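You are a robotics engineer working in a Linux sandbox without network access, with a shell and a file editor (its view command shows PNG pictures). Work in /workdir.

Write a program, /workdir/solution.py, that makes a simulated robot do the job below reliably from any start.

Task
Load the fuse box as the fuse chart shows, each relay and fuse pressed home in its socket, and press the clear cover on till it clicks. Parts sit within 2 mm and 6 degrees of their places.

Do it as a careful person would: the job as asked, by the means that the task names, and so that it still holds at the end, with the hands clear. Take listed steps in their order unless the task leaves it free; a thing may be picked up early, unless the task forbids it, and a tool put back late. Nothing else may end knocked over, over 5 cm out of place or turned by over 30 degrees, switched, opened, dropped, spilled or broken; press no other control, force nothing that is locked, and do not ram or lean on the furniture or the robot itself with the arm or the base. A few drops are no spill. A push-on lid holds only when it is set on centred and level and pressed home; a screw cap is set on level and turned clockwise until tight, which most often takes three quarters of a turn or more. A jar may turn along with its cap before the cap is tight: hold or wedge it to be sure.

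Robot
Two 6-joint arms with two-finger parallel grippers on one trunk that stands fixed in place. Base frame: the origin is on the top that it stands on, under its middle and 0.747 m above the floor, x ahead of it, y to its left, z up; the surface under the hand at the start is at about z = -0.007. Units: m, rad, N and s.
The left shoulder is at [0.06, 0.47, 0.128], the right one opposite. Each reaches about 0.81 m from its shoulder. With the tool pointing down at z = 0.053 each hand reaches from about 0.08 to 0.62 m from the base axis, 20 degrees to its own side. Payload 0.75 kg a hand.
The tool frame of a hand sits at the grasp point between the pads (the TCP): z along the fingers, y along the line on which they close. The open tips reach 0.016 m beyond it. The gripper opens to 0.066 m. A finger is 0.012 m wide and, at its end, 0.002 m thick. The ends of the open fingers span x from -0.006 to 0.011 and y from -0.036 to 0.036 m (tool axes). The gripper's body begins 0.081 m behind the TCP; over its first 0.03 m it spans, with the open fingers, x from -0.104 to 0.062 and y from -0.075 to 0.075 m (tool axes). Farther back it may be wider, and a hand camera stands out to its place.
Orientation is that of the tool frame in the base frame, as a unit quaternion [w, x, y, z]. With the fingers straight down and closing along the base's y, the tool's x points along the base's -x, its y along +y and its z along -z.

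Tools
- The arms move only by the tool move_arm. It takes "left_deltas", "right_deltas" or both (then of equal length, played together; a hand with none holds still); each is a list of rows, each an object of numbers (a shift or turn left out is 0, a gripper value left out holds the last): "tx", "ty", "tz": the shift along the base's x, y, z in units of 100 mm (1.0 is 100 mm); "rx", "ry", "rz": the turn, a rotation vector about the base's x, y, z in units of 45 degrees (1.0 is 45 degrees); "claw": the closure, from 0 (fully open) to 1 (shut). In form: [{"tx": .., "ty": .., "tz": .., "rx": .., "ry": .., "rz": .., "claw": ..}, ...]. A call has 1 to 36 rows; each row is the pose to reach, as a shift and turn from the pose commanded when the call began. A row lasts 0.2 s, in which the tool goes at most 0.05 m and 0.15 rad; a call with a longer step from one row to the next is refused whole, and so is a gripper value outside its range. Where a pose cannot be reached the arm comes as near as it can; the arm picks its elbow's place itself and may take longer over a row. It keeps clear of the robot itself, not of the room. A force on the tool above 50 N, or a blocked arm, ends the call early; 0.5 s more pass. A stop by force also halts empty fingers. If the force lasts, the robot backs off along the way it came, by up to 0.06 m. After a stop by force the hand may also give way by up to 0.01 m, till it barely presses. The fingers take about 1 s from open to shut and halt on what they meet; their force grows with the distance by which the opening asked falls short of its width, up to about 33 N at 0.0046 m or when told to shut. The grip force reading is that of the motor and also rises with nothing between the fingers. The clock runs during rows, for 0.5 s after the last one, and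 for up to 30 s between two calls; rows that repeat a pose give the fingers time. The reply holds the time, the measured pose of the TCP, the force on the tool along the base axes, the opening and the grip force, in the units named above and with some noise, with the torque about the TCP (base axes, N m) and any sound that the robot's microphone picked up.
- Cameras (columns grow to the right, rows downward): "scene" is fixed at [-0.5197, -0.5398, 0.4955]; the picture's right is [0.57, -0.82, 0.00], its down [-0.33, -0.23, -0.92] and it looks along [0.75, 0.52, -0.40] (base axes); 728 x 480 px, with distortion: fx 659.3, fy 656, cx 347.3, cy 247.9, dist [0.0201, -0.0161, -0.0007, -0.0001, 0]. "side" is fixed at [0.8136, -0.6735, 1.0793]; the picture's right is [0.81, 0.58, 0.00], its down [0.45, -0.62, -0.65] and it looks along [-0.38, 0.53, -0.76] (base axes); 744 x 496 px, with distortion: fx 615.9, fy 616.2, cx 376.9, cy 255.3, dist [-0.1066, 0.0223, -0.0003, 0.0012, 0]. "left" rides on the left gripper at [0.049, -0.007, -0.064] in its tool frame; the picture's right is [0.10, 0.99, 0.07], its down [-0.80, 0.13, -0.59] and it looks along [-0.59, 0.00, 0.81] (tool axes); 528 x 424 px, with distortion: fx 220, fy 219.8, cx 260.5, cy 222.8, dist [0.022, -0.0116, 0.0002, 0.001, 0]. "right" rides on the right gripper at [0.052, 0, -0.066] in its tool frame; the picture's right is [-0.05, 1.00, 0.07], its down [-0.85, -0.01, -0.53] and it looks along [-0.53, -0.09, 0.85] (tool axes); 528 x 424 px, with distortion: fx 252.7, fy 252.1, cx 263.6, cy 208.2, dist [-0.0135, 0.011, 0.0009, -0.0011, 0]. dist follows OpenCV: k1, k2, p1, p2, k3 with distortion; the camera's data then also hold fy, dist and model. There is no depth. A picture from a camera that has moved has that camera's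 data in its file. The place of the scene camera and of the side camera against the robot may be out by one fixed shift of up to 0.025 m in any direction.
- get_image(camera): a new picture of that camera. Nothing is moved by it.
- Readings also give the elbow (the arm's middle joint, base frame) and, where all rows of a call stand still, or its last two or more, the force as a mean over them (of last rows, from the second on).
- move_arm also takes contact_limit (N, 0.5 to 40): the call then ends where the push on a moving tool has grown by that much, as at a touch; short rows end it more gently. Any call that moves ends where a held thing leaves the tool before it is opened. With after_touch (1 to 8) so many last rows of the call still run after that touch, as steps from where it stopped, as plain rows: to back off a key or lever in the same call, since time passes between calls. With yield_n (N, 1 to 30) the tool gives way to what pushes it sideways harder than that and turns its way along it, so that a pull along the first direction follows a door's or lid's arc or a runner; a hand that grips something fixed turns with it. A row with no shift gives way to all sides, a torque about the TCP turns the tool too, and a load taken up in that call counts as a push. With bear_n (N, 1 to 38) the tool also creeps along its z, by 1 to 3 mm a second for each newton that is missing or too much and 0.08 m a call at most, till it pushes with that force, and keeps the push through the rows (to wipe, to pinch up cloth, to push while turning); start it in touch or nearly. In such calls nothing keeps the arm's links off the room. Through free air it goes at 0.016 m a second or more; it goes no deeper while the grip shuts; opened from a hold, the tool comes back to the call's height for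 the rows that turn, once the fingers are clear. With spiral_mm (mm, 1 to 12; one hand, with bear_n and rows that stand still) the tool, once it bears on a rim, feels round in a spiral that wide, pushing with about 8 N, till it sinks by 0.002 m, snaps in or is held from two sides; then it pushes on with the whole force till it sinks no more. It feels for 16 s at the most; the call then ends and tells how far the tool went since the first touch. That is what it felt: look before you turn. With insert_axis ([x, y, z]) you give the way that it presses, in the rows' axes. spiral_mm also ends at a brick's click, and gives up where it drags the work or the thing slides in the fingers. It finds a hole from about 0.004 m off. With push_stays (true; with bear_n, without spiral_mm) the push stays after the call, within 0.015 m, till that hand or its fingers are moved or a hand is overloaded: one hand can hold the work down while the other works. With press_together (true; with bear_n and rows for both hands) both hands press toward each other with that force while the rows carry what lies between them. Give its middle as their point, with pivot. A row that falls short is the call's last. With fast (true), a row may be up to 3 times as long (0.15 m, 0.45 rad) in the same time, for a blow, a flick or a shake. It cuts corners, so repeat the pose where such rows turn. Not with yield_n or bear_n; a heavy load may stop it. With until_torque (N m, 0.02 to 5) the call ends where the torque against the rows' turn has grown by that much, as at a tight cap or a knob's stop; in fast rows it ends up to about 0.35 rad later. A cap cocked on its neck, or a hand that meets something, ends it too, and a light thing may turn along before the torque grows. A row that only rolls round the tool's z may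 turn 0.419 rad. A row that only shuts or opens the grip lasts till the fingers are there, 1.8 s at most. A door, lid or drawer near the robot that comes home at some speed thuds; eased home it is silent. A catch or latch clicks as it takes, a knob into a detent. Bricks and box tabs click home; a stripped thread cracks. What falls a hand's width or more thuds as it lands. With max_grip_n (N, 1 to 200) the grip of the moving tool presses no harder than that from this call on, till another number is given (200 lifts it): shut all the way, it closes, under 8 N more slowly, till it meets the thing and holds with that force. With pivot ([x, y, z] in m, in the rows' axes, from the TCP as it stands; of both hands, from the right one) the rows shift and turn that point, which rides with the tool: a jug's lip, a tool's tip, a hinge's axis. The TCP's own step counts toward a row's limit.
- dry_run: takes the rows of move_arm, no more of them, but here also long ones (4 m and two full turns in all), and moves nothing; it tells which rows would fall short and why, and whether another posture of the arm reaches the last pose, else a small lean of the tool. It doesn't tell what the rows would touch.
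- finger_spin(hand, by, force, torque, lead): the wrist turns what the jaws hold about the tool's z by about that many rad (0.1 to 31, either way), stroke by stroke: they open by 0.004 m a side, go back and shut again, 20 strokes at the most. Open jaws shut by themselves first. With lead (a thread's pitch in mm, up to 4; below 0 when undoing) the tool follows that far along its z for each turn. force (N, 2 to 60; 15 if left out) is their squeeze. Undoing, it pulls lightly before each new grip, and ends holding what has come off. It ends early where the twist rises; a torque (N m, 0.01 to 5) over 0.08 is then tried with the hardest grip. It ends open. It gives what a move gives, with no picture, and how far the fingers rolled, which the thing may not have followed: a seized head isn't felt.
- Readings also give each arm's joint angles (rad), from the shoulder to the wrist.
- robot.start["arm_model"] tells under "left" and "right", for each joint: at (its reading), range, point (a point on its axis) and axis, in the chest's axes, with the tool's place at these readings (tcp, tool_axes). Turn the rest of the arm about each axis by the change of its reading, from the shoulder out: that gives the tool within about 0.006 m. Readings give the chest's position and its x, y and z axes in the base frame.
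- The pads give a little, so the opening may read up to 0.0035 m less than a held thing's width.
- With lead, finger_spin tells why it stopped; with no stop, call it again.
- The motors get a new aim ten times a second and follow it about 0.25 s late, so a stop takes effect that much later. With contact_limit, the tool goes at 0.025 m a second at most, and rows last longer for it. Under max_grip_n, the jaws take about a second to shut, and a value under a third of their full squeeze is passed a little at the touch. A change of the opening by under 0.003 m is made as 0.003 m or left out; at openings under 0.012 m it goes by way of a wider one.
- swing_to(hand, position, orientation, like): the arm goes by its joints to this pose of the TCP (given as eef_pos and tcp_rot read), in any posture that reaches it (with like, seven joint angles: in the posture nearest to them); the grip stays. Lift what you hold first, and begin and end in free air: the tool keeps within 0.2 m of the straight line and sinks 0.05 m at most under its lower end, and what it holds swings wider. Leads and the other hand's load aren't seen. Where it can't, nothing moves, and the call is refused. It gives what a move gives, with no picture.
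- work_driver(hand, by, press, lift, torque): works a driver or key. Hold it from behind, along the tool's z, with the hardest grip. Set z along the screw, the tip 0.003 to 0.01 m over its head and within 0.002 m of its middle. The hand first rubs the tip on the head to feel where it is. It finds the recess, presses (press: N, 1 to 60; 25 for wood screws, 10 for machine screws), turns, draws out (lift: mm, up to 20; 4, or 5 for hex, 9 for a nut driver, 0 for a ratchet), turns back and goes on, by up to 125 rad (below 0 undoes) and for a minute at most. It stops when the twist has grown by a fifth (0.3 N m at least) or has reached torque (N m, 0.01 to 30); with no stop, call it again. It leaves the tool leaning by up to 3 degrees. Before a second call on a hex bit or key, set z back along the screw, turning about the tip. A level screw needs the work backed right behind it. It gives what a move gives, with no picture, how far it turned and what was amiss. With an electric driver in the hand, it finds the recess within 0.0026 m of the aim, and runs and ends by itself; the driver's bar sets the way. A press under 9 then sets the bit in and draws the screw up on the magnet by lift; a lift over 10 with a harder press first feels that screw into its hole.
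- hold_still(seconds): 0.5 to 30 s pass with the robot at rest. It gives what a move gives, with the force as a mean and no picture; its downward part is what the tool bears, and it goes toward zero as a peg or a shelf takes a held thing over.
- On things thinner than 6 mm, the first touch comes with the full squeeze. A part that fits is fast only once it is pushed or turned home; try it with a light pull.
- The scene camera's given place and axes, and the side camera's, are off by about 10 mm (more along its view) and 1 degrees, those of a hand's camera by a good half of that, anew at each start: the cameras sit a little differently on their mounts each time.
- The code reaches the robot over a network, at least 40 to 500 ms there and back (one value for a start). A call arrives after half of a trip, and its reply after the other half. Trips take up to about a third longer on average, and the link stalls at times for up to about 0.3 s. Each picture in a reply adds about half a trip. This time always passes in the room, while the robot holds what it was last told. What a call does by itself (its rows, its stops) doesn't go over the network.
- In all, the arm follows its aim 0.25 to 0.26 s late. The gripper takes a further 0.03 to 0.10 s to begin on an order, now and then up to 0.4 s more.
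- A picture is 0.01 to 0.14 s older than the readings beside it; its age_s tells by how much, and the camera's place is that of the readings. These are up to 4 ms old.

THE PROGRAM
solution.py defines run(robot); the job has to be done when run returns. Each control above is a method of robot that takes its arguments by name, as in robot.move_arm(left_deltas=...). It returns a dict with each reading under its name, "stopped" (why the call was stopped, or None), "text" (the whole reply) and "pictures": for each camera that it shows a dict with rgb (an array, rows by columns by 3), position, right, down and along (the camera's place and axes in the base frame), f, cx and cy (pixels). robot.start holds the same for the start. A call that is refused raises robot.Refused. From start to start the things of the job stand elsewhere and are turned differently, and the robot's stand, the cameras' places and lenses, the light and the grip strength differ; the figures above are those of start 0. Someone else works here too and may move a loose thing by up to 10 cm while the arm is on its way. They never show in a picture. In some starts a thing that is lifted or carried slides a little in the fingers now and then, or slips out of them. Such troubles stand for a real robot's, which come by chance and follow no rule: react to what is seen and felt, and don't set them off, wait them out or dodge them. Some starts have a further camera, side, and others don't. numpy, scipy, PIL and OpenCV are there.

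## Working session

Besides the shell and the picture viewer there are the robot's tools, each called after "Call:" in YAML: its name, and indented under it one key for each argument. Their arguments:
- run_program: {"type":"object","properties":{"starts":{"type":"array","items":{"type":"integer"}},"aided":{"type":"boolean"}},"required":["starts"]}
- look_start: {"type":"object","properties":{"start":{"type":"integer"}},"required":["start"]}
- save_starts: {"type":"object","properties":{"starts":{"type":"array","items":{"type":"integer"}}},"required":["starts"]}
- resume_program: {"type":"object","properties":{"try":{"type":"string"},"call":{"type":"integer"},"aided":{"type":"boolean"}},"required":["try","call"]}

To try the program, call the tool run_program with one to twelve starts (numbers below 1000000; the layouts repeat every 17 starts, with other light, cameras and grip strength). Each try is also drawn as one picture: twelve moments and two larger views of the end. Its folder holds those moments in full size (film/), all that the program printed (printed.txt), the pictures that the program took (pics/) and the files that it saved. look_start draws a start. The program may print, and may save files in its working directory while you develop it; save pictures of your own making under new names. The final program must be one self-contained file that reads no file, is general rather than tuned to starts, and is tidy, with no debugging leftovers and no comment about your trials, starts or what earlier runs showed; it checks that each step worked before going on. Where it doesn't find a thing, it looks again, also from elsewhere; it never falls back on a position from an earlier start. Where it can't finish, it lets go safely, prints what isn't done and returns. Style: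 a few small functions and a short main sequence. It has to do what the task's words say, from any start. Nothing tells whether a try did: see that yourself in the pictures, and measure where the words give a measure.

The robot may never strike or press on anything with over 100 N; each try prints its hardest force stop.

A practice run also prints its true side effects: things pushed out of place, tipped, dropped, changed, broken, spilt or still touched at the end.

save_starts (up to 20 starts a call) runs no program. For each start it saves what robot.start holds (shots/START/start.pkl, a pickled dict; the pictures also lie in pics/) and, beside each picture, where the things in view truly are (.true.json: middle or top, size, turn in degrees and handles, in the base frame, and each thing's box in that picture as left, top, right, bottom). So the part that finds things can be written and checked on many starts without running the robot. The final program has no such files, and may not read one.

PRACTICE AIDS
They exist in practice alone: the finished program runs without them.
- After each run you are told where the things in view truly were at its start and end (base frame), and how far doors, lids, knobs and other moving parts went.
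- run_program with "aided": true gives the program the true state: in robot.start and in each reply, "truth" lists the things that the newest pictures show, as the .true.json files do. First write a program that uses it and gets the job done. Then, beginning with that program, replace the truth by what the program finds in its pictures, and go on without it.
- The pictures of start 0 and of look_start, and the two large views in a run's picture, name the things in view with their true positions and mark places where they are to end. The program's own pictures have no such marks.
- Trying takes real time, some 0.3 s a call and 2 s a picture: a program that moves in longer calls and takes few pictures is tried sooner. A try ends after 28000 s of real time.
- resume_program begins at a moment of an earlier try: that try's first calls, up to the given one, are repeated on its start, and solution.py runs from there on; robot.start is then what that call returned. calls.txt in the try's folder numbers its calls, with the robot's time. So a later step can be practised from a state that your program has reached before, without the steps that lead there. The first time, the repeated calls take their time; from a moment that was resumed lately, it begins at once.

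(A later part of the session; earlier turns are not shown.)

View /workdir/runs/054_start201/film.png

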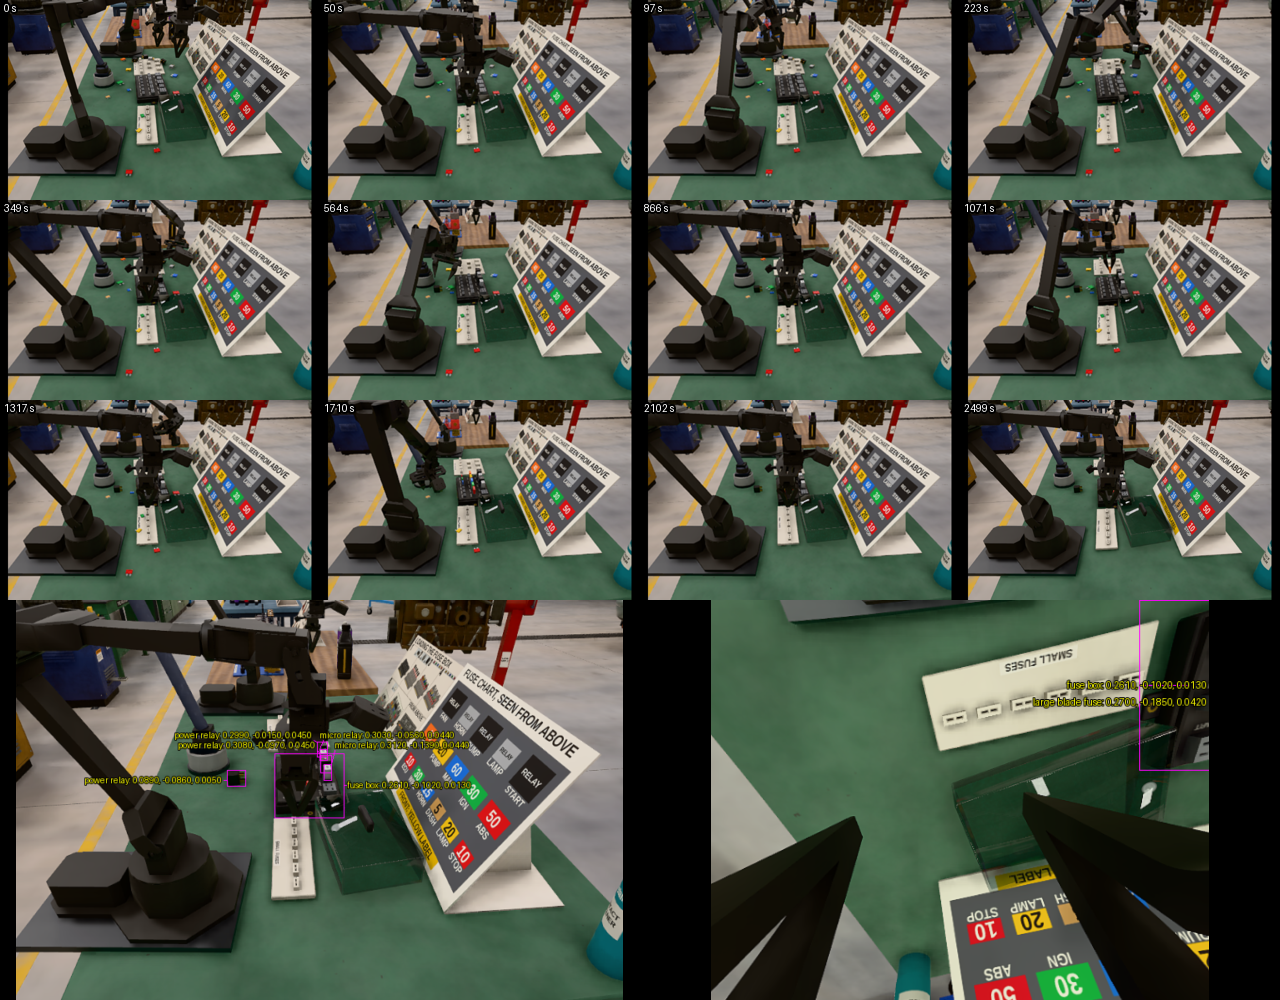

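```bash
cd /workdir && cat src/d_room.py src/e_parts.py
```

```text
# ---------------------------------------------------------------- keeping clear

CELL, CORNER, CELLS = 2 * MM, np.array([-0.2, -0.7]), (550, 700)
GRID = CORNER + np.moveaxis(np.indices(CELLS), 0, 2) * CELL
HAND_POINTS = np.vstack([lattice(*block, 17) for block in (
    ((-25, -75, -100), (25, 75, -75)), ((42, -16, -92), (62, 16, -72)),
    ((-106, -22, -130), (-25, 22, -100)), ((-33, -33, -235), (33, 33, -100)))]) * MM
FOREARM_POINTS = lattice((-300, -35, -35), (0, 35, 35), 35) * MM


def cell_of(points):
    index = np.clip(np.rint((points[..., :2] - CORNER) / CELL).astype(int), 0, np.subtract(CELLS, 1))
    return index[..., 0], index[..., 1]


@lru_cache
def finger_points(width):
    """Points of the room that the fingers take, which flares more than their pads."""
    ups = np.r_[0:40:3, 44:80:6] * MM
    return np.array([finger_point(*p, flare=0.44) for p in product((-1, 1), [width], ups, np.linspace(0, 1, 5), (0, 0.5, 1))])


def front_points(arm, width=None):
    """Points of the fingers, as they are or at another opening, and of what they hold."""
    load = [] if arm.load is None else [*arm.load.corners, arm.load.edges[0], arm.load.patches[0]]
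    return np.vstack([finger_points(arm.width() if width is None else width), *(carry(arm.held, points) for points in load)])


def arm_points(arm, q, front):
    frames = links(arm.side, q + arm.offsets)
    return arm.shift + np.vstack([carry(frames[3], FOREARM_POINTS), carry(frames[6], HAND_POINTS), carry(frames[6], front)])


def raised(T, height):
    return pose(Z * height) @ T


def way_out(T):
    """The way by which the tool leaves a low pose: upward, and outward too from beside the pole or an arm's base."""
    feet = [((T[:3, 3] - foot) * (1, 1, 0), reach) for foot, reach in ((0, 0.1), (shoulder(1), 0.145), (shoulder(-1), 0.145))]
    return Z + sum(unit(away) for away, reach in feet if norm(away) < reach)


def parked(arm):
    return pose((0.27, 0.47 * arm.side, 0.2)) @ DOWN


def slant(bearing, lean):
    """The unit vector that leans from straight up toward a bearing."""
    return np.array([np.cos(bearing) * np.sin(lean), np.sin(bearing) * np.sin(lean), np.cos(lean)])


SLANTS = [Z] + [slant(*np.radians(a)) for a in product(range(0, 360, 20), (10, 20, 30, 40, 50))]


def robot_heights():
    """The arms' bases and the pole, which leans back from between them."""
    off = abs(abs(GRID - (0.06, 0)) - (0, 0.47))
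    base, pole = norm(off, axis=2), norm(np.maximum(GRID, (0, -1)), axis=2)
    return np.select([pole < 0.035, pole < 0.055, base < 0.075, (off.max(2) < 0.1) & (off.sum(2) < 0.145), off.max(2) < 0.11],
                     [0.5, 0.07, 0.2, 0.022, 0.002], -1)


def unseen_heights():
    """What has to be reckoned with before the table has been looked over."""
    return np.maximum(0.09 + np.clip((norm(GRID, axis=2) - 0.57) * 1.8, 0, 0.22), robot_heights())


class Space:
    """Where an arm may go, given a map of heights."""

    def __init__(self, heights):
        self.maps = {aside: cv2.dilate(np.float32(heights), cv2.getStructuringElement(cv2.MORPH_ELLIPSE, (aside + 1,) * 2))
                     for aside in (0, 2, 4, 10)}

    def beside(self, arm):
        """The same for the other arm, while this one stays where it is."""
        points, heights = arm_points(arm, arm.read(), front_points(arm)), np.full(CELLS, -1.0)
        np.maximum.at(heights, cell_of(points), points[:, 2])
        return Space(np.maximum(ndimage.maximum_filter(heights, 19), self.maps[0]))

    def gap(self, points, aside=10):
        """The least height of these points over all that is within so many millimetres of them sideways."""
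        return (points[..., 2] - self.maps[aside][cell_of(points)]).min()

    def clearance(self, arm, q, front=HAND_POINTS[:1]):
        return self.gap(arm_points(arm, q, front))

    def admits(self, arm, T, front=HAND_POINTS[:1], gap=0.006):
        return arm.reaches(T) and self.clearance(arm, arm.solve(T), front) > gap

    def hides(self, thing, camera):
        return self.gap(np.linspace(carry(thing.T, thing.centre), camera[:3, 3], 40)[3:], 2) < 0

    def above(self, arm, T, front):
        """The nearest pose over this one that is free to travel from, or else the highest that the arm reaches."""
        poses = [pose(way_out(T) * z) @ T for z in (0.035, 0.05, 0.07, 0.09, 0.11)]
        poses = [P for P in poses if arm.reaches(P) and abs(arm.solve(P) - arm.solve(T)).max() < 0.8] or [T]
        return next((P for P in poses if self.admits(arm, P, front, 0.018)), poses[-1])

    def opens_upward(self, arm, T, front):
        return self.admits(arm, self.above(arm, T, front), front, 0.018)

    def route(self, arm, T, front):
        """Joint angles that lead to a pose by the lowest free way, or None."""
        low = self.clearance(arm, arm.read(), front) < 0.01
        start, goal = arm.solve(self.above(arm, arm.place(), front)) if low else arm.read(), arm.solve(T)
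        folded = [np.r_[q[0], arm.solve(parked(arm))[1:5], q[5]] for q in (start, (start + goal) / 2, goal)]
        stretched = [np.r_[q[:4], 0.35, q[5]] for q in (start, goal)]
        need = np.clip(self.clearance(arm, goal, front), 0.007, 0.02)
        for via, lift in product(([], folded[1:2], folded[::2], stretched), (0, 0.08, 0.17, 0.3, 0.45)):
            up = -lift * np.eye(6)[1]
            stops = [start + up, *via, goal + up, goal] if lift else [*via, goal]
            path = [start] + [q for a, b in zip([start, *stops], stops) for q in between(arm.side, a, b, 0.4)]
            gaps = np.minimum([self.clearance(arm, q, front) for q in path], need)
            if np.all(gaps > np.maximum.accumulate(gaps) - 0.003):
                return [start] * int(low) + stops

    def travel(self, arm, T, width=None):
        stops = self.route(arm, T, front_points(arm, width))
        if stops is None:
            raise Trouble(f"no free way for the {arm.name} arm")
        goals = [q + arm.sag(q) + DRAG * np.tanh((q - last) / 0.003) for last, q in zip([arm.read(), *stops], stops)]
        arm.play(goals + goals[-1:], width=width)

    def allows(self, arm, *poses, width=None, spare=0.008):
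        """Whether there is a way through these poses on which the arm also keeps clear of its own base and the pole."""
        stops, hand = self.route(arm, poses[0], front_points(arm, width)), carry(poses[-1], np.vstack([HAND_POINTS, TIP]))
        near = [foot for foot in (shoulder(arm.side) * (1, 1, -1), -0.05 * Z) if norm((hand - foot)[:, :2], axis=1).min() < 0.18]
        if stops is None or not near:
            return stops is not None
        if width and abs(arm.width() - width) > 0.008:
            arm.grip(width)  # A dry run takes the fingers as they are.
        nearer = pose(spare * unit(near[0] - poses[-1][:3, 3])) @ poses[-1]
        ends = [arm.solve(T) for T in (*poses, nearer)]
        path = [q for a, b in zip([arm.told, *stops], stops) for q in between(arm.side, a, b, 3)]
        path += [q for a, b in zip(ends, ends[1:]) for q in between(arm.side, a, b, 0.35)]
        text = arm.robot.dry_run(**arm.rows(path[:36]))["text"]
        if "fall short" in text: log('dry')  # DEV
        return "fall short" not in text

    def look(self, arm, target, distance, wish=Z, roll=0, ways=SLANTS):
        """A picture of a target, as nearly from the wished way and with the wished wrist roll as can be."""
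        options = sorted(product(ways, (0, -0.6, 0.6, -1.2, 1.2, -2, 2), (1, 1.25, 1.5)),
                         key=lambda o: norm(o[0] - wish) + 0.3 * abs(o[1]) + o[2])
        for way, more, farther in options:
            T = (pose(target + way * distance * farther, unit(np.cross(Z, way)) * np.arccos(way[2]))
                 @ spin(Z, heading(target - shoulder(arm.side)) + roll + more) @ DOWN @ spin(Y, 0.19) @ pose(-arm.mount[:3, 3]))
            if self.admits(arm, T, finger_points(OPEN), 0.022) and self.allows(arm, T, width=OPEN):
                self.travel(arm, T, OPEN)
                return arm.look()
        raise Trouble("no free place to look from")


# ---------------------------------------------------------------- colours

LABELS = ["hidden", "other", "table", "tint", "black", "grey", "white", "warm", "green", "blue"]
TONES = {"red": 15, "orange": 34, "tan": 44, "yellow": 62}  # hue in degrees plus 20 times the saturation


def hue_of(rgb):
    """Hue in degrees, saturation and brightness."""
    r, g, b = np.moveaxis(rgb, -1, 0)
    x, y, value = r - (g + b) / 2, 0.866 * (g - b), np.maximum(np.maximum(r, g), b)
    return np.degrees(np.arctan2(y, x)), np.hypot(x, y) / (value + 15), value


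def paint(view, bodies):
    """The pixels that convex bodies cover."""
    image = np.zeros(view.rgb.shape[:2], np.uint8)
    for points in bodies:
        cv2.fillConvexPoly(image, cv2.convexHull(np.int32(view.pixels(points).round())), 1)
    return image


def unhidden(view, margin=3):
    """The pixels that the fingers leave free."""
    tool, bodies = view.arm.place(view.q), []
    for (T, width), side in product([(tool, view.width), *view.others], (-1, 1)):
        blade = [finger_point(side, width + MM, *p) for p in product((0, 0.03, 0.07), (0, 1), (0, 1))]
        root = blade[4:] + [(0.033, side * 0.15, -0.04), (-0.03, side * 0.15, -0.06)] * (T is tool)
        bodies += [carry(T, np.array(blade)), carry(T, np.array(root))]
    return cv2.dilate(paint(view, bodies), np.ones((2 * margin + 1,) * 2)) == 0


def colours_at(views, points):
    """The colours that the pictures show at these points."""
    return np.vstack([sample(v.rgb, v.pixels(points[None]))[sample(np.uint8(unhidden(v)), v.pixels(points[None])) > 0]
                      * v.arm.gain for v in views])


def balance_colours(arm, views, box, scale):
    """Sets the camera's gain by the sockets' grey, and notes the table's colour."""
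    tops = np.array([middle + X * x for _, _, middle in SOCKETS[:5] for x in (-6, 0, 6)]) * MM * scale
    arm.gain = np.float32(arm.gain * (145, 148, 155) / np.median(colours_at(views, carry(box, tops)), 0))
    around = colours_at(views, lattice((0.1, -0.4, box[2, 3]), (0.45, 0.4, box[2, 3]), 0.01))
    arm.table = np.median(around[(around[:, 1] > 1.15 * around[:, 0]) & (around[:, 1] > 95)], 0)


def surroundings(image):
    return cv2.resize(ndimage.percentile_filter(image[::12, ::12], 65, 19), image.shape[::-1])


def labels_of(view):
    """Names the colour of each pixel."""
    if view.labels is None:
        hue, strength, value = hue_of(view.rgb * view.arm.gain)
        table_hue, table_strength, table_value = hue_of(view.arm.table)
        greenish, chroma = abs(hue % 360 - table_hue % 360) < 30, strength * value
        # Green plastic has to stand out from the table as it is lit around it.
        usual_chroma = np.maximum(surroundings(chroma * greenish), table_strength * table_value)
        bright = value > 1.2 * np.maximum(surroundings(value * greenish * (strength > 0.15)), table_value)
        off_hue = chroma * abs(np.sin(np.radians(hue - table_hue))) > 17
        tests = {"hidden": ~unhidden(view),
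                 "black": (value < 42) | (value < 112) & (strength * (value + 15) < 16),
                 "warm": (strength > 0.22) & (-25 < hue) & (hue < 75),
                 "blue": (strength > 0.27) & (-160 < hue) & (hue < -115),
                 "green": (abs(hue - 138) < 22) & ((chroma > usual_chroma + np.where(bright, 8, 22)) | off_hue),
                 "tint": greenish & (value < 0.7 * table_value),
                 "table": greenish & (strength > 0.62 * table_strength),
                 "white": (strength > 0.03) & (abs(hue - 40) < 60),
                 "grey": strength < 0.16}
        view.labels = np.select(list(tests.values()), list(map(LABELS.index, tests)), LABELS.index("other")).astype(np.uint8)
    return view.labels


def label_for(colour):
    return "warm" if colour in TONES else colour


def labels_at(view, points):
    return sample(labels_of(view), view.pixels(points), cv2.INTER_NEAREST)


# ---------------------------------------------------------------- things in pictures

def worth(rest=-1, **scores):
    """What each colour counts where a block should show."""
    return np.array([({"hidden": 0} | scores).get(name, rest) for name in LABELS], np.float32)


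class Shape:
    """A thing as upright blocks, each given by x, y, foot, width, depth and height in mm, and by its colours."""

    def __init__(self, blocks, scale):
        numbers = np.array([block[:6] for block in blocks]) * MM * scale
        self.halves, self.worths = numbers[:, 3:] / 2, np.array([block[6] for block in blocks])
        self.middles = numbers[:, :3] + self.halves * Z
        self.corners = self.middles[:, None] + self.halves[:, None] * list(product((-1, 1), repeat=3))
        self.T, self.seated, self.home, self.opaque = None, False, False, self.worths.min(1) < 0
        self.alike = np.all(self.worths[:, None] == self.worths, 2)
        self.patches, self.edges = ([np.array(c) for c in zip(*rows)] for rows in (self.list_patches(), self.list_edges()))

    def list_patches(self):
        """Small pieces of the outer surface: middle, normal times area, and block."""
        for (block, half), axis, s in product(enumerate(self.halves), np.eye(3), (-1, 1)):
            counts = np.where(axis, 1, np.ceil(half * 5.5 / self.halves.max())).astype(int)
            area = 4 * half.prod() / (half @ axis) / counts.prod()
            for index in np.ndindex(*counts * (half[axis == 0].min() > MM / 2)):
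                middle = self.middles[block] + half * ((2 * np.array(index) + 1) / counts - 1 + s * axis)
                if not np.all(abs(middle + s * axis * 1e-5 - self.middles) < self.halves, 1).any():
                    yield middle, s * axis * area, block

    def list_edges(self):
        """Points on the edges, with the way along, the way outward and the block."""
        for (block, half), k, a, b in product(enumerate(self.halves), range(3), (-1, 1), (-1, 1)):
            along, u, v = np.roll(np.eye(3), -k, 0)
            count = int(half[k] * 16 / min(self.halves.max(), 0.04))
            for t in (np.arange(count) - (count - 1) / 2) * 1.5 / max(count, 1):
                yield self.middles[block] + half * (a * u + b * v + t * along), along, a * u + b * v, block

    def likeness(self, views, turns, places):
        """How well the pictures' colours suit each of many poses, about 1 for the right one."""
        points, normals, blocks = self.patches
        points, normals = points @ turns.transpose(0, 2, 1) + places[:, None], normals @ turns.transpose(0, 2, 1)
        total = 0
        for view in views:
            area = np.maximum(normals @ unit(view.T[:3, 3] - places[0]), 0)
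            total = total + (area * self.worths[blocks, labels_at(view, points)]).sum(1)
        return total / len(views) / (0.33 * norm(self.patches[1], axis=1).sum())

    def crossings(self, view, T, points):
        """Which blocks lie on the lines of sight to points in the thing's frame, and which of them in front."""
        to_eye = unit(carry(inv(T), view.T[:3, 3]) - points)[:, None] + 1e-9
        ends = (self.middles + self.halves * [[[[-1]]], [[[1]]]] - points[:, None]) / to_eye
        enter, leave = ends.min(0).max(2), ends.max(0).min(2)
        return enter < leave, (enter < leave) & (leave > 0)

    def outline(self, view, T):
        """The edge points that stand against another colour in this picture, the ways along and outward."""
        points, along, outward, blocks = self.edges
        crossed, in_front = self.crossings(view, T, points + outward * 0.1 * MM)
        keep = ~np.any(in_front | crossed & self.alike[blocks], 1) & (labels_at(view, carry(T, points)[None])[0] > 0)
        return carry(T, points[keep]), along[keep] @ T[:3, :3].T, outward[keep] @ T[:3, :3].T


class Part(Shape):
    """A relay or fuse: x across its width, z toward its head, the origin where the blades begin."""

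    def __init__(self, kind, colour, socket, scale):
        (w, t, h), own, length = BODY[kind], label_for(colour), BLADE[kind][2]
        if kind in ("power", "micro"):
            dark, metal = worth(black=1, tint=0.3, warm=0), worth(warm=2, **{own: 0})
            can = dark if own == "black" else worth(grey=1, other=0, white=-0.5, black=-0.3, warm=-0.3)
            blocks = [(0, 0, 0, w, t, 2.5, dark), (0, 0, 2.5, w - 0.6, t - 1.1, h - 2.5, can)]
        else:
            shaded = {"tint": 0, "other": 0} if own == "green" else {}
            plastic, metal = worth(grey=-0.5, white=-0.5, **shaded, **{own: 1}), worth(grey=1, white=0.3, other=0, **{own: 0})
            blocks = [(0, 0, 0, w - 0.9, t - 1.2, h - 2, plastic), (0, 0, h - 2, w, t, 2, plastic)]
        super().__init__(blocks + [(x, y, -length, *BLADE[kind], metal) for x, y in BLADE_PLACES[kind]], scale)
        self.name = f"{colour} {kind} {'relay' if kind in ('power', 'micro') else 'fuse'}"
        self.kind, self.colour, self.looks, self.socket = kind, colour, (kind, own), pose(socket * MM * scale)
        self.size, self.blade = np.array(BODY[kind]) * MM * scale, length * MM * scale
        self.centre, self.tone, self.compared = Z * self.size[2] / 2, TONES.get(colour, 0), colour not in TONES

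    def tone_in(self, views, T):
        hue, strength, _ = hue_of(colours_at(views, carry(T, self.centre + lattice(-self.size / 4, self.size / 4, 0.002))))
        warm = (strength > 0.22) & (abs(hue - 25) < 50) & (self.colour in TONES)
        return np.median(hue[warm]) + 20 * np.percentile(strength[warm], 80) if warm.any() else 0

    def spill(self, views, T):
        """The share of the body's surroundings that has its colour."""
        found = []
        for view in views:
            points, _, outward = self.outline(view, T)
            points = points + 0.1 * self.size[0] * outward
            beside = points[~self.crossings(view, T, carry(inv(T), points))[0].any(1)]
            found.extend(labels_at(view, np.vstack([beside, -Z])[None])[0] == LABELS.index(self.looks[1]))
        return np.mean(found)


LYING = spin(X, np.pi / 2)


def search_pose(shape, views, centre, table):
    """Climbs from many poses around a centre toward the ones that suit the colours best."""
    random = np.random.default_rng(0)
    rests = [(LYING, 12), (spin(X, 0.9), 8), (spin(Y, np.pi / 2), 6), (np.eye(4), 4), (DOWN, 4)]
    turns = np.array([(spin(Z, a) @ rest)[:3, :3] for rest, n in rests for a in np.arange(n) * (2 if n > 4 else 1) * np.pi / n])
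    centres, n = np.tile(centre, (len(turns), 1)), 10
    corners = lattice(-shape.size / 2, shape.size / 2, 1)
    for step in np.geomspace(1, 0.12, 14):
        noise = random.normal(size=(len(turns) * n, 6)) * step * (np.arange(len(turns) * n) % n > 0)[:, None]
        turns = Rotation.from_rotvec(noise[:, 3:] * (0.1, 0.1, 0.2)).as_matrix() @ np.repeat(turns, n, 0)
        centres = np.repeat(centres, n, 0) + noise[:, :3] * shape.size[0] * 0.1
        centres[:, 2] = np.maximum(centres[:, 2], table - MM - (turns[:, 2] @ corners.T).min(1))
        score = shape.likeness(views, turns, centres - turns @ shape.centre) - 0.06 * np.arccos(abs(turns[:, 2, 1]) * 0.9999)
        best = score.reshape(-1, n).argmax(1) + np.arange(0, len(turns), n)
        best = best[np.argsort(-score[best])][:max(4, int(len(best) * 0.8))]
        turns, centres = turns[best], centres[best]
    return [pose(c - R @ shape.centre, turn_of(R)) for R, c in zip(turns, centres)]


def edge_misses(found, T):
    """How many pixels a thing's points lie beside the edges found for them."""
    return np.concatenate([[]] + [((view.pixels(carry(T, points)) - uv) * normal).sum(1) for view, points, uv, normal in found])


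def refine_pose(shape, views, T, spread=(0.003, 0.003, 0.003, 0.1, 0.1, 0.1), reaches=(4, 3, 2, 1.5)):
    """Lays the outline onto the pictures' edges; the spread is that of the six nudges, or a matrix of mixed ones.

    Gives the pose and the share of the outline that is found.
    """
    x, moves = np.zeros(6), spread if np.ndim(spread) == 2 else np.diag(spread)
    for reach in reaches:
        now, found, count = nudged(T, moves @ x), [], 0
        for view in views:
            points, along, outward = shape.outline(view, now)
            if len(points):
                uv, normal, contrast = edges_near(view, np.float32(view.rgb), points, along, outward, reach)
                found.append((view, *(a[contrast > 8] for a in (carry(inv(now), points), uv, normal))))
                count += len(points)
        soft = reach / 4
        x = least_squares(lambda x: np.r_[np.arcsinh(edge_misses(found, nudged(T, moves @ x)) / soft) * soft, x], x, max_nfev=8).x
    T = nudged(T, moves @ x)
    return T, np.sum(abs(edge_misses(found, T)) < 0.7) / max(count, 20)


def likeness(shape, views, T):
    return shape.likeness(views, T[None, :3, :3], T[None, :3, 3])[0]


def best_fit(part, views, guesses, spread):
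    """The best of some guesses of a pose after refining, and how sure it is."""
    fits = [refine_pose(part, views, T, spread) for T in guesses]
    return max(((T, (share + likeness(part, views, T)) / 2) for T, share in fits), key=lambda fit: fit[1])


def fit_between_pads(arm, views):
    """Where in the tool's frame a part is that may have slid and pivoted between the pads, and how sure that is."""
    tool = arm.place()
    guesses = [tool @ pose(shift) @ arm.held for shift in lattice((-6, 0, -6), (6, 0, 6), 3) * MM]
    T, sure = best_fit(arm.load, views, guesses, np.kron(np.eye(2), tool[:3, :3]) * (0.003, 3e-4, 0.003, 1e-4, 0.05, 1e-4))
    return inv(tool) @ T, sure


def rides_along(first, second, heights):
    """Whether the things on a map of heights around a held one have moved with the hand from one picture to another."""
    arm = first.arm
    T = arm.place(first.q) @ arm.held
    around = lattice(T[:3, 3] - (0.04, 0.04, 0), T[:3, 3] + (0.04, 0.04, 0), MM)[None]
    around[..., 2] = heights[cell_of(around)]
    free = np.uint8(unhidden(first) > cv2.dilate(paint(first, carry(T, arm.load.corners[arm.load.opaque])), np.ones((9, 9))))
    around = around[np.all([sample(free, view.pixels(around)) for view in (first, second)], 0)][None]
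    before = sample(first.rgb, first.pixels(around)).ravel()
    moved, stayed = (np.corrcoef(before, sample(second.rgb, view.pixels(around)).ravel())[0, 1] for view in (first, second))
    log('  rides', float(moved), float(stayed))  # DEV
    return moved > stayed


def shift_between(first, second, thing, T, way):
    """How far a held thing, at a pose in one picture, has moved along a way in another, and how well the two match."""
    def features(view):
        soft = cv2.GaussianBlur(np.sqrt(view.rgb * view.arm.gain), (0, 0), 0.8)
        edges, colourfulness = np.sqrt(1 + norm(cv2.Sobel(soft, -1, 0, 1), axis=2)), soft.std(2) / (soft.mean(2) + 2)
        return [edges, colourfulness] if "fuse" in thing.name else [edges]

    shifts, centre, matches = np.arange(-32, 33) * MM / 4, carry(T, thing.centre), []
    moves = first.pixels(centre + way * shifts[:, None]) - first.pixels(centre)
    for before, after, margin in zip(features(first), features(second), (5, 9)):
        mask = cv2.dilate(paint(first, carry(T, thing.corners[thing.opaque])), np.ones((margin, 3))) & unhidden(first, 0)
        uv = np.argwhere(mask)[None, :30000, ::-1]
        if uv.size < 60:
            return 0, 0
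        before, after = sample(before, uv), sample(after, uv + moves[:, None])
        matches.append(unit(after - after.mean(1, keepdims=True)) @ unit(before - before.mean())[0])
    match = np.mean(matches, 0)
    best = np.argmax(match + 0.1 * (abs(shifts) < 0.6 * MM))
    return shifts[best], match[best]


def fit_part(part, views, centre, ground, *guesses):
    """The pose of a part that rests on a map of heights near a centre, and how sure it is, up to about 1."""
    fits = []
    for T in (*guesses, *search_pose(part, views, centre, ground.min())):
        T, share = refine_pose(part, views, T)
        if abs(T[2, 1]) > np.cos(0.19):
            flat = nudged(T @ pose(part.centre), np.r_[0, 0, 0, np.cross(T[:3, 1], Z) / T[2, 1]]) @ pose(-part.centre)
            flat, flat_share = refine_pose(part, views, flat, (0.003, 0.003, 0.003, 1e-4, 1e-4, 0.1), (2, 1.5))
            T, share = (flat, flat_share) if flat_share > 0.8 * share else (T, share)
        points = carry(T, part.edges[0])
        afloat = np.clip((points[:, 2] - ground[cell_of(points)]).min() - 0.003, 0, 0.01)
        fits.append((T, (share + likeness(part, views, T)) / 2 - 30 * afloat - part.spill(views, T) * ("fuse" in part.name)))
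    return max(fits, key=lambda fit: fit[1])
```

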